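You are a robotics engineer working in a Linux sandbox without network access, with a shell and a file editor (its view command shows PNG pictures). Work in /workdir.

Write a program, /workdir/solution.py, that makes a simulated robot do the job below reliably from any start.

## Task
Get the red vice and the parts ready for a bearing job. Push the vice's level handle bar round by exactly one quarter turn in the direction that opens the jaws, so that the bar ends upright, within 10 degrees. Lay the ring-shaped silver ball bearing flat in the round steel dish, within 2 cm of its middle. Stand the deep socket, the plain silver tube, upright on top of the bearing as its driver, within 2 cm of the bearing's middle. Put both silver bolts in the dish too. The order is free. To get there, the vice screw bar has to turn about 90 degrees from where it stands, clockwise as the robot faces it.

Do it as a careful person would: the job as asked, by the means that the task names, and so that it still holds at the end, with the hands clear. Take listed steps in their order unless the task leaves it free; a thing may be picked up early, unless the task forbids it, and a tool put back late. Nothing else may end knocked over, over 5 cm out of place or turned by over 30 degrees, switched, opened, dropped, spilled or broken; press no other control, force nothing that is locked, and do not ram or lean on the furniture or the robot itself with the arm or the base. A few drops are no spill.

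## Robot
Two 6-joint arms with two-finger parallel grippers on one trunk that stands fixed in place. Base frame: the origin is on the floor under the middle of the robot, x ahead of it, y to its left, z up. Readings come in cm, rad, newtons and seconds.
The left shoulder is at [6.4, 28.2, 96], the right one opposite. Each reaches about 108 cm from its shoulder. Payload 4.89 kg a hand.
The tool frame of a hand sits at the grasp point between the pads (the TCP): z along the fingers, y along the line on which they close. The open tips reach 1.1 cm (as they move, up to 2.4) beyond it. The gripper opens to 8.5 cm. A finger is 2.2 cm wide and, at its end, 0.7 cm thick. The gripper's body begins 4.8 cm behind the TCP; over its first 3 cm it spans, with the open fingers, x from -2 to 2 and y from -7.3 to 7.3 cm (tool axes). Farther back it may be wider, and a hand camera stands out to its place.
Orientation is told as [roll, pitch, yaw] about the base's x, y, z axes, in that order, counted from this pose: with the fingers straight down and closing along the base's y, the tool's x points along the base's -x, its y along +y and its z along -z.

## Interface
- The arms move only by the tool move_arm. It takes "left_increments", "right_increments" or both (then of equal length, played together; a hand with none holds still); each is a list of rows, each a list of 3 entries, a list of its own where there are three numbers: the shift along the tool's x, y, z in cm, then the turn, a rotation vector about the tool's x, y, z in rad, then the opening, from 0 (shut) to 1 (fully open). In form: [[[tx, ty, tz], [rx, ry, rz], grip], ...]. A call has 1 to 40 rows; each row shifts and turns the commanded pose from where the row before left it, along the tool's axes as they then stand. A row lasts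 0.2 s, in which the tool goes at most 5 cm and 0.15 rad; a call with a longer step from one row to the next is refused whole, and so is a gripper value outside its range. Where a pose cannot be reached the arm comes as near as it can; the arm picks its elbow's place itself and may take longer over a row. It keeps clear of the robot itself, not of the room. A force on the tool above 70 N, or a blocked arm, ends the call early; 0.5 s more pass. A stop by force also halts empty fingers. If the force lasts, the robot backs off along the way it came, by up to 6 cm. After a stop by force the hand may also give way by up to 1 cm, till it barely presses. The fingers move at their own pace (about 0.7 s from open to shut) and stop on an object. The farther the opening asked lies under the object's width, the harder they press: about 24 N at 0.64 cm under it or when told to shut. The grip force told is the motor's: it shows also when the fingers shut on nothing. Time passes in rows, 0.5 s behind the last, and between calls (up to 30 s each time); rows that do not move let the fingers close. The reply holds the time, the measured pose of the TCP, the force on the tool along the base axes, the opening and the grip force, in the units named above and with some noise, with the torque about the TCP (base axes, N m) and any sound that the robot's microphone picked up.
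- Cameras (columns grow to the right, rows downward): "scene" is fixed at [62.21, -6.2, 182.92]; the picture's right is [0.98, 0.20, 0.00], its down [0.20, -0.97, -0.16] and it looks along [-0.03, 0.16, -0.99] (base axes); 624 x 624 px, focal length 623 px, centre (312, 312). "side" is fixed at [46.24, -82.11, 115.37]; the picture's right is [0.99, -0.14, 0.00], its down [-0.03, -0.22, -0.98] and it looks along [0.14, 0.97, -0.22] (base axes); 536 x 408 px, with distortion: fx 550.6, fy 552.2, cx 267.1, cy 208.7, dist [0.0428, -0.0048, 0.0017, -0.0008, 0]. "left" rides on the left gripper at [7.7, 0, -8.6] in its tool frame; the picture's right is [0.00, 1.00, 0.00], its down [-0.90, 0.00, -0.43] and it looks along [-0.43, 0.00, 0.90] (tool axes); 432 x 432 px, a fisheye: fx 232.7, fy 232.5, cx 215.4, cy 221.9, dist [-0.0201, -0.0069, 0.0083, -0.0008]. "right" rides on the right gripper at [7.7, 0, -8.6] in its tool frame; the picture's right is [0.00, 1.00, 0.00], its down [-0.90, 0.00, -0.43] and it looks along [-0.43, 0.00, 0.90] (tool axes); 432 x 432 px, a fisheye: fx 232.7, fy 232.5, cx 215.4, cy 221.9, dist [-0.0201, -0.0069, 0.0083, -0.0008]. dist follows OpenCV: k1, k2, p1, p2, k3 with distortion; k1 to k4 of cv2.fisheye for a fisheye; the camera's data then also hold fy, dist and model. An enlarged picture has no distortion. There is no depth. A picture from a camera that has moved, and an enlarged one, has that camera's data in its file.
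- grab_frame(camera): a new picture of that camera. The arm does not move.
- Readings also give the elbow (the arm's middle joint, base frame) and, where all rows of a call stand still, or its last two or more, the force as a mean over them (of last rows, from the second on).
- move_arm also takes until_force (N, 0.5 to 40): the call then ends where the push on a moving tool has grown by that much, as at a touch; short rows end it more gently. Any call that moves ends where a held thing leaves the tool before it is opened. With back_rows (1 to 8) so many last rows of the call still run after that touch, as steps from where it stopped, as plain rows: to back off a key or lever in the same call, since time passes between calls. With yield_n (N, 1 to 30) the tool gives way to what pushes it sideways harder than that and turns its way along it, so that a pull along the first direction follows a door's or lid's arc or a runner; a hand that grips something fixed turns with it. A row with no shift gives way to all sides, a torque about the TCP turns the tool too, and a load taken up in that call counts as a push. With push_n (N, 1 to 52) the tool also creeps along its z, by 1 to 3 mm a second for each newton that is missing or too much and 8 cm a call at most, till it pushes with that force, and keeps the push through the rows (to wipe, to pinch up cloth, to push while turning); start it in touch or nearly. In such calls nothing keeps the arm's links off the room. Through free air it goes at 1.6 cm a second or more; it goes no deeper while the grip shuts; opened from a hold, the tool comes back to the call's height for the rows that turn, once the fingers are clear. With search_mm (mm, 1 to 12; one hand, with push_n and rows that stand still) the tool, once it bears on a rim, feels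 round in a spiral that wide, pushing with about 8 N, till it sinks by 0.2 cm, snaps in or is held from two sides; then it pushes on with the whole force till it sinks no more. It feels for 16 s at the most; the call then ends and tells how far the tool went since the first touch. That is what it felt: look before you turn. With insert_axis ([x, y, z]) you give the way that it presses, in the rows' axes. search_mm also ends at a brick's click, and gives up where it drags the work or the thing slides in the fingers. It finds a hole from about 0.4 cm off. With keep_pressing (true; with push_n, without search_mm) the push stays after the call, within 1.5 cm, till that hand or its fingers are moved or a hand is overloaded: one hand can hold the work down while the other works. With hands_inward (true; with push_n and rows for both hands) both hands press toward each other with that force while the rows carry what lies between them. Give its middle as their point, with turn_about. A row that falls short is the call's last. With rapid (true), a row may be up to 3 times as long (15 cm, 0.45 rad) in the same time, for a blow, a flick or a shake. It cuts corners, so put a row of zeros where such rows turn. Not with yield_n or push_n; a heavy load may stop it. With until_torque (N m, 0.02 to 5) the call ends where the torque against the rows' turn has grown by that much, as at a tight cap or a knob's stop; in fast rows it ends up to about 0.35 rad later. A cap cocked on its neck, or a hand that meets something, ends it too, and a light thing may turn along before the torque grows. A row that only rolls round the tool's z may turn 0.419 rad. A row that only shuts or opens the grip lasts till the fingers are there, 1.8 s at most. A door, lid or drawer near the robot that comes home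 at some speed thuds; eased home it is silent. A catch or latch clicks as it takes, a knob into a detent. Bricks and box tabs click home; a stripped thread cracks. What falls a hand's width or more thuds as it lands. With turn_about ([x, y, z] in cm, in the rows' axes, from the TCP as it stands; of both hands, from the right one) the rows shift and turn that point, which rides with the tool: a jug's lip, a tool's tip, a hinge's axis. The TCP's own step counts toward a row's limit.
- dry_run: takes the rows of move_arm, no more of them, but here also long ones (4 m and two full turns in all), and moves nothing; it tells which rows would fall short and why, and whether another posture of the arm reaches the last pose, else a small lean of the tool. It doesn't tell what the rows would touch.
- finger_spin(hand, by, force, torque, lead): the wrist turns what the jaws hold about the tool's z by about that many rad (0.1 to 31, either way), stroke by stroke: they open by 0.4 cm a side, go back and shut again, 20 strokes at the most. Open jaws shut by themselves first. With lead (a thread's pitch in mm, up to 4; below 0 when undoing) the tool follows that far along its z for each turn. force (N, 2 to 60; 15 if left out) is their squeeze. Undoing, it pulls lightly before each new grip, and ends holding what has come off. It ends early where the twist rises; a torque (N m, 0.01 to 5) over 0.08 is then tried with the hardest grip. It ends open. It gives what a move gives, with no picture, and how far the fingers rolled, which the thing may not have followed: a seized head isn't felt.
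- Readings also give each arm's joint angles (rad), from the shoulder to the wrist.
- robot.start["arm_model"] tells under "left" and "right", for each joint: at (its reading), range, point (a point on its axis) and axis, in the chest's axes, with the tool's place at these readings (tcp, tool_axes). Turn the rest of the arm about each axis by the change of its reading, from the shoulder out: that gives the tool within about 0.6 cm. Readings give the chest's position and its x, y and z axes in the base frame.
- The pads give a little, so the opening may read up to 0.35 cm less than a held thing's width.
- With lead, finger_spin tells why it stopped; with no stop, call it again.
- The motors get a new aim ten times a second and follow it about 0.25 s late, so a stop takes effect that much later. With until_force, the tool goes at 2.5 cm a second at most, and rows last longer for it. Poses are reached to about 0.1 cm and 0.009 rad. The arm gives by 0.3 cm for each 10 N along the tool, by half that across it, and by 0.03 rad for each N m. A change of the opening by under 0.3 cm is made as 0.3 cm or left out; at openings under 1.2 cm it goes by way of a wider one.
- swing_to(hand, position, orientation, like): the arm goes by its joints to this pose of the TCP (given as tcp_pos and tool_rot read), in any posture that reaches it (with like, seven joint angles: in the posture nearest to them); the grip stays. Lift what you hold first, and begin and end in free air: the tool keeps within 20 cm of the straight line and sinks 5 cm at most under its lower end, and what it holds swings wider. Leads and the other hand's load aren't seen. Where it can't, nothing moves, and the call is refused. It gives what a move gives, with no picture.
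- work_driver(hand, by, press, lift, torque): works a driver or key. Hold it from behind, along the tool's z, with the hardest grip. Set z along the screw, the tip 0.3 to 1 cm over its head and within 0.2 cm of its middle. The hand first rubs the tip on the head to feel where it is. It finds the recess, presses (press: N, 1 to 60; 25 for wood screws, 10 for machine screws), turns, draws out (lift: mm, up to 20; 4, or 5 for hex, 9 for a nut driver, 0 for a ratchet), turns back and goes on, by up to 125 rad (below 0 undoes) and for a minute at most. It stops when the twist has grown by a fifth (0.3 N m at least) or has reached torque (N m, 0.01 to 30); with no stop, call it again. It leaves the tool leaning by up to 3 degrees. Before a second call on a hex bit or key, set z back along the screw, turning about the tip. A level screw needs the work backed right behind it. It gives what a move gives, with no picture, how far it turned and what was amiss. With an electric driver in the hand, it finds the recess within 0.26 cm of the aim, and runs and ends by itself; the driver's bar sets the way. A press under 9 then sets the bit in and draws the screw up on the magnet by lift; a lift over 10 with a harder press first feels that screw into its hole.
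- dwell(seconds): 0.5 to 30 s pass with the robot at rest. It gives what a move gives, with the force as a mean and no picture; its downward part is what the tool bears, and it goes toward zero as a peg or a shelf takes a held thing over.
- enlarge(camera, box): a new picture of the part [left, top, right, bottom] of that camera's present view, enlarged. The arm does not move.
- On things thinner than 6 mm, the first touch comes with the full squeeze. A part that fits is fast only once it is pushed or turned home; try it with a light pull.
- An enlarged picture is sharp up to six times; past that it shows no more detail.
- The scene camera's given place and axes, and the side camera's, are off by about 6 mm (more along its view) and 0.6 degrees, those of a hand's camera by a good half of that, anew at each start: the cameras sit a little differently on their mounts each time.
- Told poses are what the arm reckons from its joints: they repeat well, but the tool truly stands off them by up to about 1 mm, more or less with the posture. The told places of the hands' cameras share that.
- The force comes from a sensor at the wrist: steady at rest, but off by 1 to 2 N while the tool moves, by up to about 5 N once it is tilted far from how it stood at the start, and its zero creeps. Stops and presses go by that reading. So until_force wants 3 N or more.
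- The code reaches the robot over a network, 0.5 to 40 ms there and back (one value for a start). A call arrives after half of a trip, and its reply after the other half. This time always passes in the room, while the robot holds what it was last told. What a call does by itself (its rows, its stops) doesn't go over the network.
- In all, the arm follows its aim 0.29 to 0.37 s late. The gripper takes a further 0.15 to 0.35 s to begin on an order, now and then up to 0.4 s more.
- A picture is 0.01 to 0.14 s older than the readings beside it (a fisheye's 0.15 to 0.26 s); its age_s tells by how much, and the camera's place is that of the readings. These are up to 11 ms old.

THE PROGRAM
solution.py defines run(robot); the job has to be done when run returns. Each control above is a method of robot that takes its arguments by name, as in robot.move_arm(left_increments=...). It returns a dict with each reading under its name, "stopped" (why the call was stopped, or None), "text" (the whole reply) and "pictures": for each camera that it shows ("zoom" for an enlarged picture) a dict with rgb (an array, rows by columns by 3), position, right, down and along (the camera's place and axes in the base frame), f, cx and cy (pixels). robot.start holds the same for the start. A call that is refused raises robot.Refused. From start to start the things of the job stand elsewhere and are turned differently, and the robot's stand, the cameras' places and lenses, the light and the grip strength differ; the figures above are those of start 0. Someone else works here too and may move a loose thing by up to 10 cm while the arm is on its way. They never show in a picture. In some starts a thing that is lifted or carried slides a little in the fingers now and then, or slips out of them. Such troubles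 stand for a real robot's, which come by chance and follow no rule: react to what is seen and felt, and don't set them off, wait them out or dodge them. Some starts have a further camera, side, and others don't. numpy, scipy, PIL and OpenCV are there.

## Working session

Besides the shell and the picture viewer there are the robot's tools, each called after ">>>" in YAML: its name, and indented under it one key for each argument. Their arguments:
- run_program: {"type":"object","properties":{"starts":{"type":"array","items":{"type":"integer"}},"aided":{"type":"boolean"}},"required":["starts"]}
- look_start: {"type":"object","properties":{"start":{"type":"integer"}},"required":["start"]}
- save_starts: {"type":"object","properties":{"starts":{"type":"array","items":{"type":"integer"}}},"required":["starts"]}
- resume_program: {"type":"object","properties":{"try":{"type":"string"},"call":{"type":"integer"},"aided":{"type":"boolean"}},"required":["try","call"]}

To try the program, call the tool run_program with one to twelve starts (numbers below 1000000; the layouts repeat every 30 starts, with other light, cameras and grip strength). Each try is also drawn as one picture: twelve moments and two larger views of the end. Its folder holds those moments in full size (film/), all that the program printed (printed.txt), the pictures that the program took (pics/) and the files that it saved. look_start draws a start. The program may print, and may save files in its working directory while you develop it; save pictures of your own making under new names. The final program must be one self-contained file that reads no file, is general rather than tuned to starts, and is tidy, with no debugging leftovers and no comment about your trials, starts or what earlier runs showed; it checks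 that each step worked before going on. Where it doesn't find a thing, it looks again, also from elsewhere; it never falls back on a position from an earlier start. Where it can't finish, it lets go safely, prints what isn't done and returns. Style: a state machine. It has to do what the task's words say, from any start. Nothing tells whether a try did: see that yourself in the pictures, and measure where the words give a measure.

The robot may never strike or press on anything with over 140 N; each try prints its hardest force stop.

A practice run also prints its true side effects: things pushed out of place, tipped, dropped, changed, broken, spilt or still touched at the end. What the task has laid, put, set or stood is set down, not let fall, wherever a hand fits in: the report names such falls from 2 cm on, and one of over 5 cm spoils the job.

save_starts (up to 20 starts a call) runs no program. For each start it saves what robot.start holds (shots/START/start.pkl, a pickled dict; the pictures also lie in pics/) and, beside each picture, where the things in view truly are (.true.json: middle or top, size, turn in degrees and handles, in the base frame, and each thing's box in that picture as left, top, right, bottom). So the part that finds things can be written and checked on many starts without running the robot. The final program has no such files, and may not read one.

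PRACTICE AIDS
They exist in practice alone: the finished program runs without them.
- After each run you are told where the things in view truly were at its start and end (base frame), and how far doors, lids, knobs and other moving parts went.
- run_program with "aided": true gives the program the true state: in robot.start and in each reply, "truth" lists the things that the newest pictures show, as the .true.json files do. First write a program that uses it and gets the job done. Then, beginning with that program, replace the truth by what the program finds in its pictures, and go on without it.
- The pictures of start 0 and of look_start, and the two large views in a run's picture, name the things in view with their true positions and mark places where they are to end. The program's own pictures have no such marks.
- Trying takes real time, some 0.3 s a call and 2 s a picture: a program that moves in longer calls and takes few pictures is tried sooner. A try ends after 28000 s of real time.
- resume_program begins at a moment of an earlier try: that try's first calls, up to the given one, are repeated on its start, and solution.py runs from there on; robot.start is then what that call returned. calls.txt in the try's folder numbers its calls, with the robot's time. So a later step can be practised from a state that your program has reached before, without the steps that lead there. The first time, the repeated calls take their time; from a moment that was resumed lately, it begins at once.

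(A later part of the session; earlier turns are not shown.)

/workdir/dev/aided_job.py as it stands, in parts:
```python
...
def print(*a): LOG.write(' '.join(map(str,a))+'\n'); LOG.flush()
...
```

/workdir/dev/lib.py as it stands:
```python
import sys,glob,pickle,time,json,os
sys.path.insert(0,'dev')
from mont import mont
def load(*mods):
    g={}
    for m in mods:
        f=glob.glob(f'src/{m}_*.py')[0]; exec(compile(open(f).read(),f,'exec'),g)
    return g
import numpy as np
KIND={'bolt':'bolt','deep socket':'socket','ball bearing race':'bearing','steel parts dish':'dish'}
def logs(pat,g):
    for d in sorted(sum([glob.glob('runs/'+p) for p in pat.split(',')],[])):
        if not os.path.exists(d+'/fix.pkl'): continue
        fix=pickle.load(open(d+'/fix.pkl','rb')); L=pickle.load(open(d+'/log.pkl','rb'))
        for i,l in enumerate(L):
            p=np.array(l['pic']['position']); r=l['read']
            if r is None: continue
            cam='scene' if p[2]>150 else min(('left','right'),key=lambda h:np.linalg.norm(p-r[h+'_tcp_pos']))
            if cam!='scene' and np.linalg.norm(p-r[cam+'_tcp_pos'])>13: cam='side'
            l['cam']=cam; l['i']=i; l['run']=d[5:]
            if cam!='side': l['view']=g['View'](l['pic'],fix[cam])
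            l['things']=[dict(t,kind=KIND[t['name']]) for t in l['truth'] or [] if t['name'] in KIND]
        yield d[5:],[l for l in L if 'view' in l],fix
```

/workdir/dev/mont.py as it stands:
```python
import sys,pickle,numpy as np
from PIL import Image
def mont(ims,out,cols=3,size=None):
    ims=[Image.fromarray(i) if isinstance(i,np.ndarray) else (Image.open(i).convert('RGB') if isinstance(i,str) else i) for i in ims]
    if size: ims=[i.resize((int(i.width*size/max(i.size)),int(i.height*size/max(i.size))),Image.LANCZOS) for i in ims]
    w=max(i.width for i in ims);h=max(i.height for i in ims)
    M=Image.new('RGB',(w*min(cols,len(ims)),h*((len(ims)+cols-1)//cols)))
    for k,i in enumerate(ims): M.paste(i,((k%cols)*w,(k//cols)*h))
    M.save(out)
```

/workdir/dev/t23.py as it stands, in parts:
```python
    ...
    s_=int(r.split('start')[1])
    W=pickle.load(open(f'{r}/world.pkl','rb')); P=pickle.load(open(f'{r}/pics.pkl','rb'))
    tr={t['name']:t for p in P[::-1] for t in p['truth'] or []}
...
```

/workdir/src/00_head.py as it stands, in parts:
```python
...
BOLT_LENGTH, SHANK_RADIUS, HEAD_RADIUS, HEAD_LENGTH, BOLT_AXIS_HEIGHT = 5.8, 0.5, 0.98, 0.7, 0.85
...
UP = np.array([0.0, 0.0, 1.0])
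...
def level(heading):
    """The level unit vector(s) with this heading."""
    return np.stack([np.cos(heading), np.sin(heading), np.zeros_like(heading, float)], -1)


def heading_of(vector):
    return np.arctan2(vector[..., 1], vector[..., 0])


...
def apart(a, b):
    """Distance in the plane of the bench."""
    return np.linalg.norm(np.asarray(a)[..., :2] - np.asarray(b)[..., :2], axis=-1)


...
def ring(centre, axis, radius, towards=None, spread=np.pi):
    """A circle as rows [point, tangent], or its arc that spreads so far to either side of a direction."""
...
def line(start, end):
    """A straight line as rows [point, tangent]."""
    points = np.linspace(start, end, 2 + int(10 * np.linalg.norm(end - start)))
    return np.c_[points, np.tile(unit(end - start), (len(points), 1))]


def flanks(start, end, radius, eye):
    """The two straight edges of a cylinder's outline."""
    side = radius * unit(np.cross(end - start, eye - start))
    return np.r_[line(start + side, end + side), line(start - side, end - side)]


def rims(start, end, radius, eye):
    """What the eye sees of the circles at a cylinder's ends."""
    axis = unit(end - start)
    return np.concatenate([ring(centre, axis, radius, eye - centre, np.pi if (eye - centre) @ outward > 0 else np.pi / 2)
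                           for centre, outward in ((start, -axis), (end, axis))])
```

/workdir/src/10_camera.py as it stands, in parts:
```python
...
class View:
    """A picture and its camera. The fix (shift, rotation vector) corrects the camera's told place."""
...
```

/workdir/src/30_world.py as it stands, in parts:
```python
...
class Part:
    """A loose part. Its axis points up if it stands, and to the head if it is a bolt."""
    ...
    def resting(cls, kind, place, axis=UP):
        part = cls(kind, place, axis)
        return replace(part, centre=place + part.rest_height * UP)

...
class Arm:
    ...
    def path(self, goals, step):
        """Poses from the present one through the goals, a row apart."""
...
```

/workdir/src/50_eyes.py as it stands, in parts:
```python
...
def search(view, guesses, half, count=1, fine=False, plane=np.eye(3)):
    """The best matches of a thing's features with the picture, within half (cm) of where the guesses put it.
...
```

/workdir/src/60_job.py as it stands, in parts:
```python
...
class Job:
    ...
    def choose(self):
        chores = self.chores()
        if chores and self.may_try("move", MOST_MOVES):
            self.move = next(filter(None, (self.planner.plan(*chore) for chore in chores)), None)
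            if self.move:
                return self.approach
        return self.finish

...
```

View /tmp/c.png

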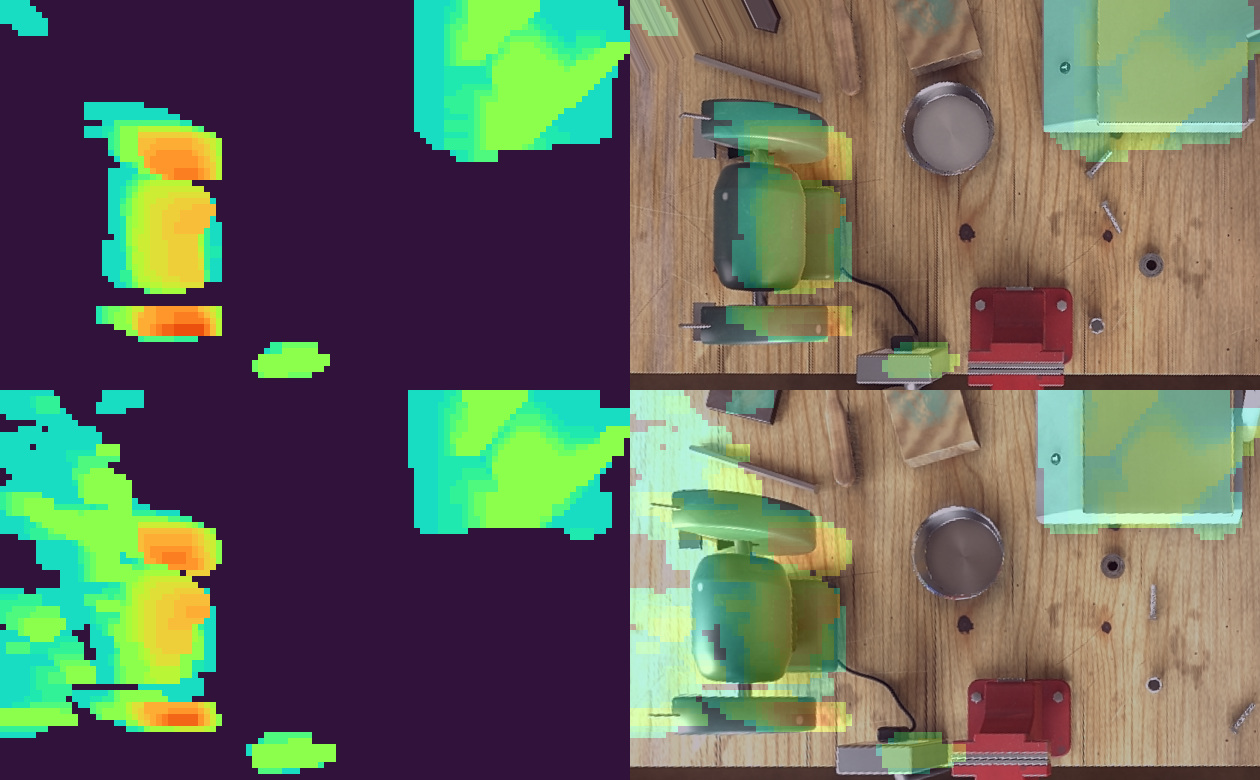

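View /tmp/l.png

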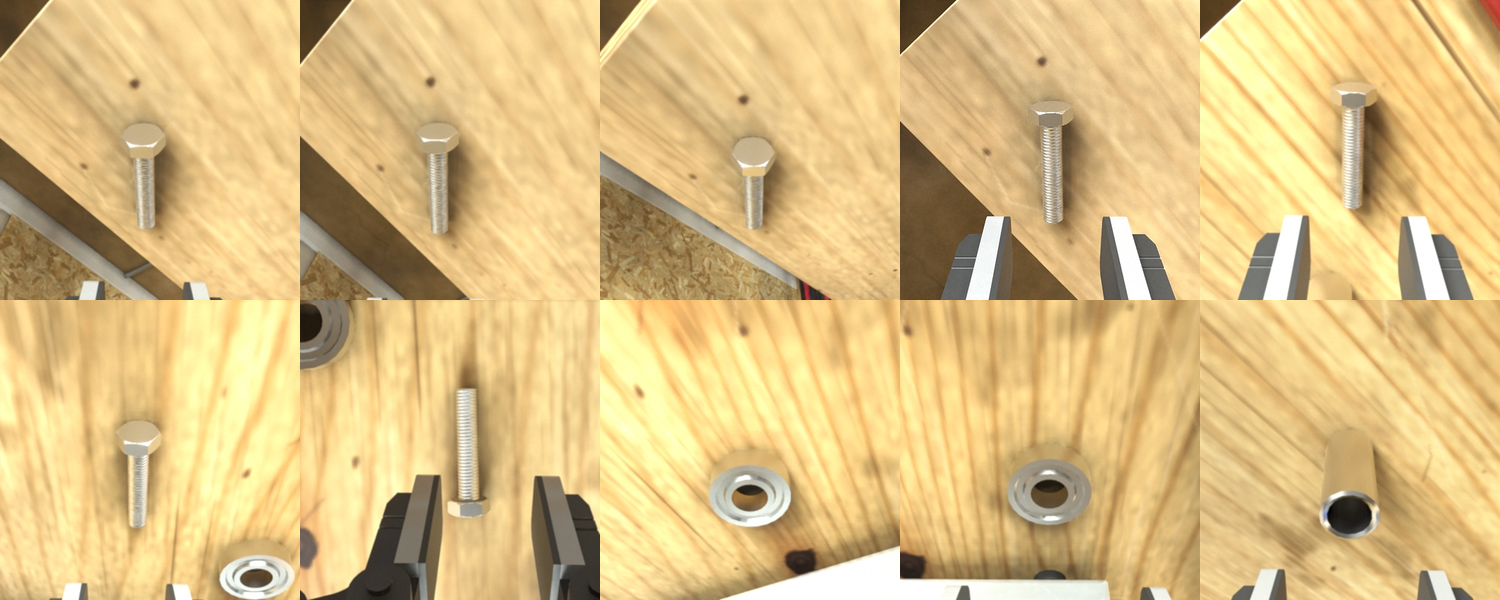

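```bash
cd /workdir; cat > dev/t24.py <<'E'
import sys; sys.path.insert(0,'dev')
from lib import *
g=load('00','10','30','50'); globals().update(g)
old=Part.features
def variant(v):
    def features(self,eye):
        if self.kind!='bolt' or v==0: return old(self,eye)
        axis=self.axis; start,end=self.centre-2.9*axis,self.centre+2.9*axis; neck=end-HEAD_LENGTH*axis
        head=np.r_[rims(neck, end, 0.9, eye), flanks(neck, end, 0.9, eye)]
        fl=flanks(start,neck,SHANK_RADIUS,eye); tip=ring(start,axis,SHANK_RADIUS,eye-start,1.3)
        crest = ring(start, axis, SHANK_RADIUS, eye - self.centre, 0.8)
        thread = np.concatenate([crest + np.r_[shift, 0, 0, 0] for shift in np.linspace(0, neck - start, 30)])
        if v==1: return [head,fl,tip],[]
        if v==2: return [head,np.r_[fl,tip]],[line(start,neck)]
        if v==3: return [head,np.r_[fl,thread[::3]]],[line(start,neck)]
        if v==4: return [head],np.array_split(line(start,neck),2)
        if v==5: return [head,tip],np.array_split(line(start,neck),2)
    Part.features=features
data=[]
for r in sorted(glob.glob('runs/011_*')+glob.glob('runs/009_*')):
    for i,p in enumerate(pickle.load(open(f'{r}/pics.pkl','rb'))):
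        if p['name'].startswith('approach'): data.append((r[5:],i,View(p['pic'],p['fix']),p['truth'],np.array(p['read'][p['cam']+'_tcp_pos'])))
for run,L,fix in logs('008_*',g):
    for l in L:
        if l['cam']!='scene' and 'model' not in l['pic']: data.append((run,l['i'],l['view'],l['truth'],np.array(l['read'][l['cam']+'_tcp_pos'])))
D=[]
for r,i,view,truth,tcp in data:
    b=[t for t in truth or [] if t['name']=='bolt' and apart(t['centre'],tcp)<2.5 and t['centre'][2]<81.2 and 5<tcp[2]-t['centre'][2]<12]
    if b: D.append((r,i,view,b[0],truth))
print(len(D))
for v in map(int,sys.argv[1:]):
    variant(v); H=[];F=[]
    for r,i,view,s,truth in D:
        ax=level(np.radians(s['yaw']+180+4)); c=np.r_[s['centre'][:2],80]
        def look(c,half): 
            gs=[Part.resting('bolt',c,level(heading_of(ax)+a)) for a in np.radians([-10,0,10])]
            f=search(view,gs,half)[0]; return search(view,[replace(f,axis=level(heading_of(f.axis)+a)) for a in np.radians([-6,-3,0,3,6])],.6,fine=True)[0]
        f=look(c+[.3,.4,0],2); e=f.centre-s['centre']
        H.append((round(float(f.score),2),r[4:],i,round(float(e@ax),2),round(float(np.cross(ax,e)[2]),2)))
        for side in (-1,1): F.append(round(float(look(c+side*3.8*np.cross(UP,ax),2).score),2))
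    print('variant',v,'\n',sorted(H)[:5],'\n along',np.sort([abs(h[3]) for h in H])[-4:],'across',np.sort([abs(h[4]) for h in H])[-4:],'median',np.median([h[0] for h in H]),' false',sorted(F)[::-1][:8])
E
(python dev/t24.py 0 1 2 > /tmp/a.txt & python dev/t24.py 3 4 5 > /tmp/b.txt; wait); cat /tmp/a.txt /tmp/b.txt
```

```text
56
variant 0 
 [(0.0, 'start31', 42, 0.79, 2.06), (0.02, 'start31', 56, -0.91, -1.47), (0.1, 'start31', 49, 1.35, -0.07), (0.18, 'start31', 76, 0.1, -0.15), (0.22, 'start18', 44, 0.8, -0.24)] 
 along [0.79 0.8  0.91 1.35] across [0.24 0.28 1.47 2.06] median 0.41  false [0.3, 0.23, 0.16, 0.06, 0.05, 0.05, 0.05, 0.05]
variant 1 
 [(0.19, 'start2', 41, 0.35, -0.15), (0.21, 'start2', 36, 0.41, -0.11), (0.22, 'start11', 43, 0.71, -0.0), (0.23, 'start31', 49, 0.43, 0.0), (0.24, 'start31', 42, 0.47, 0.03)] 
 along [0.55 0.63 0.7  0.71] across [0.21 0.22 0.23 0.31] median 0.34  false [0.27, 0.21, 0.19, 0.17, 0.16, 0.16, 0.16, 0.16]
variant 2 
 [(0.29, 'start31', 56, -0.2, 0.1), (0.3, 'start6', 37, -0.11, -0.03), (0.31, 'start6', 43, -0.07, 0.08), (0.32, 'start31', 42, -0.04, -0.03), (0.33, 'start11', 50, -0.25, 0.03)] 
 along [0.28 0.3  0.31 0.32] across [0.21 0.21 0.22 0.28] median 0.4  false [0.26, 0.23, 0.22, 0.22, 0.21, 0.21, 0.21, 0.21]
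56
variant 3 
 [(0.21, 'start31', 56, -0.17, 0.06), (0.24, 'start31', 42, -0.04, -0.03), (0.28, 'start31', 49, 0.0, -0.0), (0.29, 'start6', 37, -0.11, -0.03), (0.3, 'start31', 76, 0.05, -0.15)] 
 along [0.28 0.3  0.31 0.32] across [0.21 0.21 0.22 0.28] median 0.4  false [0.19, 0.16, 0.16, 0.15, 0.15, 0.15, 0.14, 0.14]
variant 4 
 [(0.28, 'start11', 50, -0.25, -0.02), (0.28, 'start31', 56, -0.19, 0.17), (0.29, 'start31', 42, -0.02, -0.14), (0.3, 'start6', 43, -0.05, -0.17), (0.31, 'start31', 49, 0.0, -0.0)] 
 along [0.27 0.27 0.3  0.32] across [0.27 0.28 0.3  0.31] median 0.455  false [0.28, 0.23, 0.18, 0.17, 0.16, 0.15, 0.15, 0.15]
variant 5 
 [(0.15, 'start31', 56, -0.29, 0.22), (0.19, 'start31', 42, 0.41, -0.14), (0.2, 'start11', 50, -0.15, 0.02), (0.2, 'start31', 76, 0.5, -0.16), (0.21, 'start31', 49, 0.43, 0.0)] 
 along [0.52 0.52 0.6  0.66] across [0.26 0.29 0.3  0.35] median 0.365  false [0.16, 0.14, 0.13, 0.12, 0.11, 0.08, 0.08, 0.08]
```

```bash
cd /workdir; ls; wc -l src/*.py; cat dev/build.sh; cat src/00_head.py src/10_camera.py
```

```text
dev
pics
runs
shots
solution.py
src
start0
  103 src/00_head.py
  120 src/10_camera.py
  338 src/30_world.py
  239 src/40_plan.py
  284 src/50_eyes.py
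  379 src/60_job.py
 1463 total
#!/bin/bash
# dev/build.sh [inject file]
cd /workdir
if [ -n "$1" ]; then python - "$1" <<'P'
import sys,glob
s=''.join(open(f).read() for f in sorted(glob.glob('src/*.py')))+open('dev/trace.py').read().replace('#INJECT',open(sys.argv[1]).read())
open('solution.py','w').write(s)
P
else cat src/*.py dev/trace.py > solution.py; fi
python -c "import ast;ast.parse(open('solution.py').read())" && echo built
"""Get the vice and the parts ready for a bearing job.

A state machine (class Job) calibrates the cameras on the bench's grain, pushes the vice's bar
round and then moves one part at a time, looking at the whole bench again after each, until the
pictures show the job done.

Units are cm, rad and N. A pose is [x, y, z, roll, pitch, yaw] of a TCP in the base frame.
"""
from collections import Counter
from dataclasses import dataclass, replace
from functools import lru_cache
from itertools import product

import cv2
import numpy as np
from scipy import ndimage
from scipy.optimize import least_squares
from scipy.spatial import KDTree
from scipy.spatial.transform import Rotation

# Sizes of the things of the job.
BEARING_RADIUS, BEARING_HEIGHT = 2.0, 1.2
SOCKET_RADIUS, SOCKET_LENGTH = 1.25, 6.0
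BOLT_LENGTH, SHANK_RADIUS, HEAD_RADIUS, HEAD_LENGTH, BOLT_AXIS_HEIGHT = 5.8, 0.5, 0.98, 0.7, 0.85
DISH_RADIUS, DISH_HEIGHT, DISH_FLOOR_RADIUS, DISH_FLOOR_HEIGHT = 7.6, 4.2, 6.3, 1.4
BAR_HALF_LENGTH, BAR_RADIUS, BAR_HEIGHT, HUB_RADIUS = 7.6, 0.45, 4.6, 1.3
# The vice as blocks from the middle of its bar: (from, to) along the screw, half width, top above the bench.
VICE_BLOCKS = [(6.5, 19.3, 7.6, 1.6), (15.0, 17.6, 7.3, 2.4), (10.0, 19.8, 4.1, 7.4), (4.4, 10.0, 7.4, 11.7),
               (1.7, 12.5, 4.1, 11.7), (-1.4, 1.7, 1.4, 13.0)]
CLUTTER_HEIGHTS = (9.5, 14.5)  # least and most that is assumed of other things; only the grinder stands higher
WANTED = {"bolt": 2, "bearing": 1, "socket": 1}

FULL_OPENING = 8.5
WIDEST_ANGLE = 1.05  # off its axis that a camera is used
UP = np.array([0.0, 0.0, 1.0])


# ---------------------------------------------------------------------------------------------
# Geometry

def axes_of(poses):
    """The tool's x, y and z axes (columns) at one pose or many."""
    angles = np.asarray(poses, float)[..., 3:]
    return Rotation.from_euler("xyz", angles).as_matrix() @ np.diag([-1.0, 1.0, -1.0])


def level(heading):
    """The level unit vector(s) with this heading."""
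    return np.stack([np.cos(heading), np.sin(heading), np.zeros_like(heading, float)], -1)


def heading_of(vector):
    return np.arctan2(vector[..., 1], vector[..., 0])


def wrapped(angle):
    return (angle + np.pi) % (2 * np.pi) - np.pi


def apart(a, b):
    """Distance in the plane of the bench."""
    return np.linalg.norm(np.asarray(a)[..., :2] - np.asarray(b)[..., :2], axis=-1)


def moved(pose, shift):
    return np.asarray(pose, float) + np.r_[shift, 0, 0, 0]


def combinations(*choices):
    """Every combination of the choices, as one array for each."""
    return np.array(list(product(*choices)), float).T


def unit(vector):
    return vector / (np.linalg.norm(vector) + 1e-9)


def ring(centre, axis, radius, towards=None, spread=np.pi):
    """A circle as rows [point, tangent], or its arc that spreads so far to either side of a direction."""
    first = np.linalg.svd(axis[None])[2][1] if towards is None else unit(towards - (towards @ axis) * axis)
    second = np.cross(axis, first)
    turn = np.linspace(-spread, spread, 4 + int(20 * spread * radius))[:, None]
    return np.c_[centre + radius * (np.cos(turn) * first + np.sin(turn) * second),
                 np.cos(turn) * second - np.sin(turn) * first]


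def line(start, end):
    """A straight line as rows [point, tangent]."""
    points = np.linspace(start, end, 2 + int(10 * np.linalg.norm(end - start)))
    return np.c_[points, np.tile(unit(end - start), (len(points), 1))]


def flanks(start, end, radius, eye):
    """The two straight edges of a cylinder's outline."""
    side = radius * unit(np.cross(end - start, eye - start))
    return np.r_[line(start + side, end + side), line(start - side, end - side)]


def rims(start, end, radius, eye):
    """What the eye sees of the circles at a cylinder's ends."""
    axis = unit(end - start)
    return np.concatenate([ring(centre, axis, radius, eye - centre, np.pi if (eye - centre) @ outward > 0 else np.pi / 2)
                           for centre, outward in ((start, -axis), (end, axis))])


# ---------------------------------------------------------------------------------------------
# Cameras

class View:
    """A picture and its camera. The fix (shift, rotation vector) corrects the camera's told place."""

    def __init__(self, picture, fix=np.zeros(6), blind=None):
        self.picture, self.rgb = picture, picture["rgb"]
        self.usable = np.pad(np.ones(np.subtract(self.rgb.shape[:2], 4), bool), 2)
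        if blind is not None:
            self.usable &= ~blind
        told = np.array([picture["right"], picture["down"], picture["along"]], float)
        self.position = picture["position"] + fix[:3] @ told
        self.axes = Rotation.from_rotvec(fix[3:]).as_matrix().T @ told

    def pixels(self, points):
        """Column and row of each point; far outside the picture if it is not in front of the camera."""
        picture = self.picture
        x, y, z = np.moveaxis((points - self.position) @ self.axes.T, -1, 0)
        off_axis = np.arctan2(np.hypot(x, y), z)
        if picture.get("model") == "fisheye":
            scale = off_axis * np.polyval([*picture["dist"][::-1], 1], off_axis ** 2) / (np.hypot(x, y) + 1e-9)
        else:
            scale = 1 / np.maximum(z, 1e-3)
        pixels = np.stack([picture["f"] * scale * x + picture["cx"],
                           picture.get("fy", picture["f"]) * scale * y + picture["cy"]], -1) - 0.5
        return np.where(off_axis[..., None] < WIDEST_ANGLE, pixels, -1e4)

    def shows(self, points, mask=True):
        """Which points are in the picture, and within the mask if there is one."""
        pixels = np.clip(np.round(self.pixels(points)).astype(int), 0, np.array(self.usable.shape[::-1]) - 1)
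        return (self.usable & mask)[pixels[..., 1], pixels[..., 0]]

    def sharpness(self, point):
        """Pixels to a cm at this point."""
        return self.picture["f"] / np.linalg.norm(point - self.position)

    def on_plane(self, points, origin, normal=UP):
        """Where the rays through the points meet a plane."""
        rays = points - self.position
        return self.position + rays * (((origin - self.position) @ normal) / (rays @ normal))[..., None]

    def colours(self, points, scale):
        """The picture at a grid of points, smoothed to suit that many points to a cm."""
        blur = 0.4 * self.sharpness(points.mean((0, 1))) / scale
        image = self.rgb.astype(np.float32)
        if blur > 0.5:
            image = cv2.GaussianBlur(image, (0, 0), blur)
        return cv2.remap(image, self.pixels(points).astype(np.float32), None, cv2.INTER_LINEAR,
                         borderMode=cv2.BORDER_REPLICATE)


def grid_round(centre, half, scale, plane=np.eye(3)):
    """A grid of points round the centre; its columns go along the plane's first axis, its rows along the second."""
    columns, rows = np.round(np.broadcast_to(half, 2) * scale)
    return centre + np.stack(np.meshgrid(np.arange(-columns, columns + 1), np.arange(-rows, rows + 1)), -1) @ plane[:2] / scale


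def grain_features(view, centre, half):
    """Marks in the bench's grain: their places, their rays in the camera's axes and their descriptors."""
    scale = 8
    grid = grid_round(centre, half, scale)
    grey = np.log(view.colours(grid, 2 * scale).sum(2) + 10)
    grain = cv2.GaussianBlur(grey, (0, 0), 1) - cv2.GaussianBlur(grey, (0, 0), 12)
    grain = np.clip(128 + 500 * grain, 0, 255).astype(np.uint8)
    sift = cv2.SIFT_create(contrastThreshold=0.02)
    found = sift.detect(grain, cv2.erode(view.shows(grid).astype(np.uint8), np.ones((9, 9))))
    marks, descriptors = sift.compute(grain, [cv2.KeyPoint(*mark.pt, mark.size, 0, mark.response, mark.octave)
                                              for mark in {mark.pt: mark for mark in found}.values()])
    places = grid[0, 0] + np.array([[*mark.pt, 0.25] for mark in marks]).reshape(-1, 3) / scale - 0.25 / scale
    return places, (places - view.position) @ view.axes.T, descriptors


class Calibration:
    """The cameras' fixes and the bench's height that make pictures from many places agree on its grain."""
    CAMERAS = ("left", "right", "scene")
    SPREAD = np.repeat([0.3, 0.005, 0.3, 0.005, 0.6, 0.01], 3)  # of the fixes

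    def __init__(self, shots, centre, half):
        self.shots, self.pairs = shots, []
        self.values = np.r_[np.zeros(18), centre[2]]
        features = [grain_features(View(picture), centre, half) for _, picture in shots]
        for i, j in zip(*np.triu_indices(len(shots), 1)):
            (places, rays, marks), (other_places, other_rays, other_marks) = features[i], features[j]
            if shots[i][0] == shots[j][0] == "scene" or min(len(places), len(other_places)) < 5:
                continue
            matches = [(a.queryIdx, a.trainIdx) for a, b in cv2.BFMatcher().knnMatch(marks, other_marks, 2)
                       if a.distance < 0.7 * b.distance and apart(places[a.queryIdx], other_places[a.trainIdx]) < 6]
            if matches:
                first, second = np.transpose(matches)
                self.pairs.append((i, j, rays[first], other_rays[second]))

    @property
    def height(self):
        return self.values[18]

    def fix(self, camera):
        return self.values[6 * self.CAMERAS.index(camera):][:6]

    def places(self, values):
        """Where each mark lies according to the first and to the second picture that shows it."""
        views = [View(picture, values[6 * self.CAMERAS.index(camera):][:6]) for camera, picture in self.shots]
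        return np.concatenate([[views[k].on_plane(views[k].position + rays @ views[k].axes, values[18] * UP)[:, :2]
                                for k, rays in ((i, first), (j, second))] for i, j, first, second in self.pairs], 1)

    def solve(self, height=None):
        """Fit the fixes, and the height unless it is given. Returns the marks on which the pictures agree."""
        def residuals(values, weights):
            gaps = np.subtract(*self.places(values)) * weights[:, None]
            return np.r_[gaps.ravel() / 0.2, values[:18] / self.SPREAD, 0 if height is None else 500 * (values[18] - height)]

        for tolerance in (2, 1, 0.5, 0.25, 0.12, 0.08, 0.08):
            weights = 1 / (1 + (apart(*self.places(self.values)) / tolerance) ** 2)
            self.values = least_squares(residuals, self.values, args=[weights], x_scale=np.r_[self.SPREAD, 1], max_nfev=2).x
        first, second = self.places(self.values)
        marks = first[apart(first, second) < 0.15]
        marks = marks[KDTree(marks).query_ball_point(marks, 3, return_length=True) > 5]
        return np.c_[marks, np.full(len(marks), self.height)]
```

```bash
cd /workdir; cat src/30_world.py
```

```text
# ---------------------------------------------------------------------------------------------
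# What stands on the bench

def corner_distance(*excess):
    """Signed distance to a solid, from how far a point is outside it along each of its axes."""
    outside = np.sqrt(sum(np.maximum(e, 0) ** 2 for e in excess))
    return outside + np.minimum(np.maximum.reduce(excess), 0)


@dataclass(eq=False)
class Part:
    """A loose part. Its axis points up if it stands, and to the head if it is a bolt."""
    kind: str
    centre: np.ndarray
    axis: np.ndarray
    score: float = 1.0
    covered: bool = False  # a bearing with the socket on it
    mouth: np.ndarray = None  # the way that a lying socket's open end faces, once that has been seen

    @classmethod
    def resting(cls, kind, place, axis=UP):
        part = cls(kind, place, axis)
        return replace(part, centre=place + part.rest_height * UP)

    @property
    def lying(self):
        return abs(self.axis[2]) < 0.5

    @property
    def width(self):
        return 2 * {"bearing": BEARING_RADIUS, "socket": SOCKET_RADIUS, "bolt": SHANK_RADIUS}[self.kind]

    @property
    def rest_height(self):
        """Height of its middle above what it rests on."""
        if self.kind == "socket":
            return SOCKET_RADIUS if self.lying else SOCKET_LENGTH / 2
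        return BEARING_HEIGHT / 2 if self.kind == "bearing" else BOLT_AXIS_HEIGHT

    def cylinders(self):
        """Its shape: (middle along the axis, half length, radius) of each cylinder."""
        if self.kind == "bolt":
            return [(0, BOLT_LENGTH / 2, SHANK_RADIUS), ((BOLT_LENGTH - HEAD_LENGTH) / 2, HEAD_LENGTH / 2, HEAD_RADIUS)]
        return [(0, (BEARING_HEIGHT if self.kind == "bearing" else SOCKET_LENGTH) / 2, self.width / 2)]

    def distance(self, points):
        offset = points - self.centre
        along = offset @ self.axis
        across = np.sqrt(np.maximum((offset ** 2).sum(-1) - along ** 2, 0))
        return np.minimum.reduce([corner_distance(abs(along - middle) - half, across - radius)
                                  for middle, half, radius in self.cylinders()])

    def surface(self):
        """Points spread over its surface."""
        first, second = np.linalg.svd(self.axis[None])[2][1:]
        points = []
        for middle, half, radius in self.cylinders():
            along, turn = combinations(np.linspace(middle - half, middle + half, 2 + int(half)),
                                       np.linspace(0, 2 * np.pi, 4 + int(6 * radius), endpoint=False))
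            points.append(np.outer(along, self.axis)
                          + radius * (np.outer(np.cos(turn), first) + np.outer(np.sin(turn), second)))
        return self.centre + np.concatenate(points)

    def features(self, eye):
        """What it shows to the eye: groups of sharp edges, and groups of broad bright streaks."""
        axis, half = self.axis, self.cylinders()[0][1]
        start, end = self.centre - half * axis, self.centre + half * axis
        if self.kind == "bearing":
            pairs = [(BEARING_RADIUS, 1.65)] + [(1.25, 0.85)] * (not self.covered)
            return [np.concatenate([ring(end, axis, radius) for radius in pair]) for pair in pairs], []
        if self.kind == "bolt":
            neck = end - HEAD_LENGTH * axis
            crest = ring(start, axis, SHANK_RADIUS, eye - self.centre, 0.8)
            thread = np.concatenate([crest + np.r_[shift, 0, 0, 0] for shift in np.linspace(0, neck - start, 30)])
            return [thread, np.r_[rims(neck, end, 0.9, eye), flanks(neck, end, 0.9, eye)]], np.array_split(line(start, neck), 2)
        if self.lying:
            ends = [ring(centre, axis, SOCKET_RADIUS, eye - centre, 1.3) for centre in (start, end)]
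            return ends + np.array_split(flanks(start, end, SOCKET_RADIUS, eye), 2), []
        return [ring(end, axis, SOCKET_RADIUS), ring(end, axis, SOCKET_RADIUS - 0.3)], []


@dataclass(eq=False)
class Dish:
    centre: np.ndarray  # of its foot
    score: float = 1.0
    rim_only: bool = False

    def features(self, eye):
        rim = ring(self.centre + DISH_HEIGHT * UP, UP, DISH_RADIUS - 0.05)
        floor = ring(self.centre + (DISH_FLOOR_HEIGHT - 0.15) * UP, UP, DISH_FLOOR_RADIUS + 0.15)
        return np.array_split(rim, 3) if self.rim_only else [rim, floor], []


@dataclass(eq=False)
class Vice:
    centre: np.ndarray  # of the bar
    heading: float  # of the screw, away from the robot
    angle: float = 0.0  # of the bar, clockwise from level
    score: float = 1.0

    def local(self, points):
        """Coordinates along the screw and to the left of it, and the height above the bench."""
        offset = points - self.centre
        return offset @ level(self.heading), offset @ level(self.heading + np.pi / 2), offset[..., 2] + BAR_HEIGHT

    def distance(self, points):
        along, left, height = self.local(points)
        return np.minimum.reduce([
            corner_distance(abs(along - (near + far) / 2) - (far - near) / 2, abs(left) - half, height - top)
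            for near, far, half, top in VICE_BLOCKS])

    def bar_point(self, angle, left, up=0.0):
        """A point that turns with the bar: left and up from the hub while the bar is level."""
        across = left * np.cos(angle) - up * np.sin(angle)
        height = left * np.sin(angle) + up * np.cos(angle)
        return self.centre + np.multiply.outer(across, level(self.heading + np.pi / 2)) + np.multiply.outer(height, UP)

    def features(self, eye):
        screw = HUB_RADIUS * level(self.heading)
        hub = self.centre - screw, self.centre + screw, HUB_RADIUS, eye
        rods = [flanks(*self.bar_point(self.angle, side * np.array([1.8, BAR_HALF_LENGTH - 0.8])), BAR_RADIUS, eye)
                for side in (-1, 1)]
        knobs = [ring(end, unit(eye - end), 0.6) for end in self.bar_point(self.angle, BAR_HALF_LENGTH * np.array([-1, 1]))]
        return rods + [np.concatenate([flanks(*hub), rims(*hub), *knobs])], []


@dataclass(eq=False)
class Clutter:
    """Distances to everything else that stands tall on the bench, on a 1 cm grid."""
    corner: np.ndarray
    distances: np.ndarray

    def distance(self, points):
        cells = np.moveaxis(points - self.corner, -1, 0)
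        within = ndimage.map_coordinates(self.distances, cells, order=1, mode="nearest")
        return corner_distance(within, cells[2] - self.distances.shape[2] + 1)


class World:
    """What is known of the bench and the things on it."""

    def __init__(self):
        self.bench = None  # height of its top
        self.outline = None  # polygon within which it is known to be
        self.vice = self.clutter = None
        self.dish = None  # the middle of its foot
        self.parts = []

    def of_kind(self, kind):
        return [part for part in self.parts if part.kind == kind]

    def first(self, kind):
        return next(iter(self.of_kind(kind)), None)

    def missing(self):
        return [kind for kind, count in WANTED.items() if len(self.of_kind(kind)) < count]

    def in_dish(self, point):
        return self.dish is not None and apart(point, self.dish) < DISH_RADIUS - 0.5

    def ground(self, point):
        """The place on the bench, or on the dish's floor, under a point."""
        return np.r_[point[:2], self.bench + DISH_FLOOR_HEIGHT * self.in_dish(point)]

    def inside_edge(self, point):
        return cv2.pointPolygonTest(self.outline, (float(point[0]), float(point[1])), True)

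    def dish_distance(self, points):
        radius, height = apart(points, self.dish), points[..., 2] - self.bench
        slope = np.arctan2(DISH_RADIUS - 0.2 - DISH_FLOOR_RADIUS, DISH_HEIGHT - DISH_FLOOR_HEIGHT)
        inner = (DISH_FLOOR_RADIUS - radius) * np.cos(slope) + (height - DISH_FLOOR_HEIGHT) * np.sin(slope)
        return np.maximum(inner, corner_distance(radius - DISH_RADIUS, height - DISH_HEIGHT))

    def distance(self, points, ignore=()):
        """Distance to the nearest thing on the bench. Each counts as solid down to the bench."""
        gaps = np.full(points.shape[:-1], 50.0)
        for thing in [self.vice, self.clutter] + self.parts:
            if thing is not None and thing not in ignore:
                gaps = np.minimum(gaps, thing.distance(points))
        return gaps if self.dish is None else np.minimum(gaps, self.dish_distance(points))


# ---------------------------------------------------------------------------------------------
# The gripper and the arms

def tip_reach(opening):
    """How far the fingertips stand beyond the TCP."""
    return np.sqrt(5.75 ** 2 - (opening / 2 - 0.55) ** 2) - 3.3


def tip_drop(axes, opening):
    """How far the lowest corner of the fingertips hangs under the point midway between them."""
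    return 1.1 * abs(axes[..., 2, 0]) + (opening / 2 + 0.7) * abs(axes[..., 2, 1])


@lru_cache
def gripper_shape(opening):
    """Balls [x, y, z, radius] in the tool frame that cover the gripper; on the fingers they are points."""
    half, tip = opening / 2, tip_reach(opening)
    knuckle, elbow = (half + 3.2, tip - 4.1, 1.4), (6.7, -6.0 - 0.3 * opening, 1.4)
    outlines = [  # corners (y, z, half width in x), spacing, points across, radius
        ([(half, tip, 1.1), (half + 0.7, tip, 1.1), (half + 1.25, tip - 0.75, 1.1), knuckle], 0.5, 5, 0.0),
        ([(half, tip - 0.9, 1.1), (half, tip - 3.5, 1.1)], 1.0, 2, 0.0),
        ([(half + 0.6, tip - 4.0, 1.5), (1.3, -7.4, 1.5)], 1.2, 2, 0.6),
        ([knuckle, elbow], 1.0, 3, 0.2)]
    balls = []
    for corners, spacing, across, radius in outlines:
        for a, b in zip(corners, corners[1:]):
            for y, z, x in np.linspace(a, b, 2 + int(np.linalg.norm(np.subtract(a, b)) / spacing)):
                balls += [(share * x, side * y, z, radius) for share in np.linspace(-1, 1, across) for side in (-1, 1)]
    balls += [(x, y, -5.4, 0.8) for x in (-1.2, 1.2) for y in (-1.5, 0, 1.5)]  # palm
    balls += [(3.2 * np.cos(a), 3.2 * np.sin(a), -9.9, 1.0) for a in np.arange(12) * np.pi / 6]  # body
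    balls += [(0, 0, z, 4.5) for z in (-13, -16, -19)]
    balls += [(-4.5, y, z, 1.2) for y in (-1.7, 0, 1.7) for z in (-8.3, -10.5)]  # connector box
    balls += [(8.2, 0, -9.6, 2.4), (5.3, 0, -11.4, 1.3)]  # camera
    return np.unique(np.round(balls, 3), axis=0)


class Link:
    """The robot and its latest readings."""

    def __init__(self, robot):
        self.robot, self.reading = robot, robot.start

    def move(self, **arguments):
        self.reading = self.robot.move_arm(**arguments)
        return self.reading["stopped"]


class Arm:
    UPPER, FORE, OFFSET, WRIST, HAND = 42.5, 39.2, 13.3, 10.0, 24.2  # link lengths
    STRETCH = 81.4  # farthest from shoulder to wrist with the elbow still a little bent

    def __init__(self, link, name):
        self.link, self.name, self.side = link, name, 1 if name == "left" else -1
        start = link.robot.start
        self.base = np.add(start["chest position"], start["arm_model"][name]["point"][0])
        self.park = np.r_[self.base + [44, 0, 18], 0, 0, 0]
        self.grip = 1.0

    @property
    def width(self):
        return self.link.reading[self.name + "_width"]

    @property
    def force(self):
        return np.array(self.link.reading[self.name + "_force"])

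    @property
    def pose(self):
        """The measured pose, its yaw counted through the turn of the last joint."""
        reading = self.link.reading
        pose = np.r_[reading[self.name + "_tcp_pos"], reading[self.name + "_tool_rot"]]
        joints = reading[self.name + "_joint angles"]
        yaw = self.side * (joints[6] - joints[0])
        pose[5] = yaw + wrapped(pose[5] - yaw)
        return pose

    def unwound(self, poses):
        """The poses with each yaw counted within half a turn of the arm's own heading."""
        poses = np.array(poses, float)
        ahead = heading_of(poses[..., :3] - self.base) + 0.15 * self.side
        poses[..., 5] = ahead + wrapped(poses[..., 5] - ahead)
        return poses

    def posture(self, poses, spare=0.0):
        """For each pose: whether the arm reaches it with so much to spare, and balls that cover its links there."""
        axes = axes_of(poses)
        tool = axes[:, :, 2]
        outer = poses[:, :3] - self.HAND * tool
        heading = heading_of(outer - self.base) + self.side * np.arcsin(
            np.minimum(self.OFFSET / apart(outer, self.base), 1))
        ahead, normal = level(heading), level(heading + np.pi / 2)
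        link = np.cross(tool, normal)
        link /= np.linalg.norm(link, axis=1, keepdims=True)
        inner = outer - self.WRIST * link
        end = inner + self.side * self.OFFSET * normal
        out, up = ((end - self.base) * ahead).sum(1), end[:, 2] - self.base[2]
        stretch = np.hypot(out, up)
        rise = np.arctan2(up, out) + np.arccos(np.clip(
            (stretch ** 2 + self.UPPER ** 2 - self.FORE ** 2) / (2 * stretch * self.UPPER), -1, 1))
        elbow = self.base + self.UPPER * (np.cos(rise)[:, None] * ahead + np.sin(rise)[:, None] * UP)
        twist = np.arctan2((link * axes[:, :, 1]).sum(1), -(link * axes[:, :, 0]).sum(1))
        reached = ((stretch < self.STRETCH - spare) & (stretch > 25) & (abs(twist) < 2.8) & (abs(poses[:, 5] - heading) < 2.9)
                   & (self.side * outer[:, 1] > -24))
        balls = [outer, outer + 4 * tool, (outer + inner) / 2, inner, inner - 2.5 * link, (inner + end) / 2,
                 end + 2.5 * self.side * normal] + [end + share * (elbow - end) for share in np.arange(0, 0.7, 0.1)]
        return reached, np.stack(balls, 1)

    def clearance(self, world, poses, opening, load=None, ignore=()):
        """Least gap between the things on the bench and the arm, its gripper and the load (points in
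        the tool frame) at each pose; minus infinity where the arm doesn't reach."""
        reached, links = self.posture(poses)
        result = np.full(len(poses), -np.inf)
        shape = gripper_shape(opening)
        if load is not None:
            shape = np.r_[shape, np.c_[load, np.zeros(len(load))]]
        radii = np.r_[shape[:, 3], np.full(links.shape[1], 5.0)]
        for batch in np.array_split(np.flatnonzero(reached), 1 + reached.sum() // 200):
            if len(batch):
                hand = poses[batch, None, :3] + shape[:, :3] @ axes_of(poses[batch]).transpose(0, 2, 1)
                points = np.concatenate([hand, links[batch]], 1)
                gaps = world.distance(points, ignore)
                gaps = np.where(radii > 0, np.minimum(gaps, points[..., 2] - world.bench), gaps)
                result[batch] = (gaps - radii).min(1)
        return result

    def path(self, goals, step):
        """Poses from the present one through the goals, a row apart."""
        poses = [self.pose]
        for goal in goals:
            change = goal - poses[-1]
            count = max(1.0, np.linalg.norm(change[:3]) / step, abs(change[3:]).sum() / 0.13)
            poses += list(np.linspace(poses[-1], goal, int(np.ceil(count)) + 1)[1:])
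        return np.array(poses)

    def move(self, *goals, step=4.0, touch=None):
        """Go through the goals and come to rest. With touch (N), stop where the tool meets that force.
        Returns why the move stopped early, or None."""
        poses = self.path(goals, step)
        axes = axes_of(poses)
        rows = [[(axes[i].T @ (poses[i + 1, :3] - poses[i, :3])).tolist(),
                 Rotation.from_matrix(axes[i].T @ axes[i + 1]).as_rotvec().tolist(), self.grip]
                for i in range(len(poses) - 1)]
        rows += [[[0, 0, 0], [0, 0, 0], self.grip]] * 2
        options = {"until_force": touch} if touch else {}
        for first in range(0, len(rows), 40):
            stopped = self.link.move(**{self.name + "_increments": rows[first:first + 40]}, **options)
            if stopped:
                return stopped
        short = abs(self.pose - poses[-1])
        return "fell short" if short[:3].max() > 0.7 or short[3:].max() > 0.08 else None

    def open_to(self, opening):
        self.grip = min(1.0, opening / FULL_OPENING)
        self.link.move(**{self.name + "_increments": [[[0, 0, 0], [0, 0, 0], self.grip]] * 4})
```

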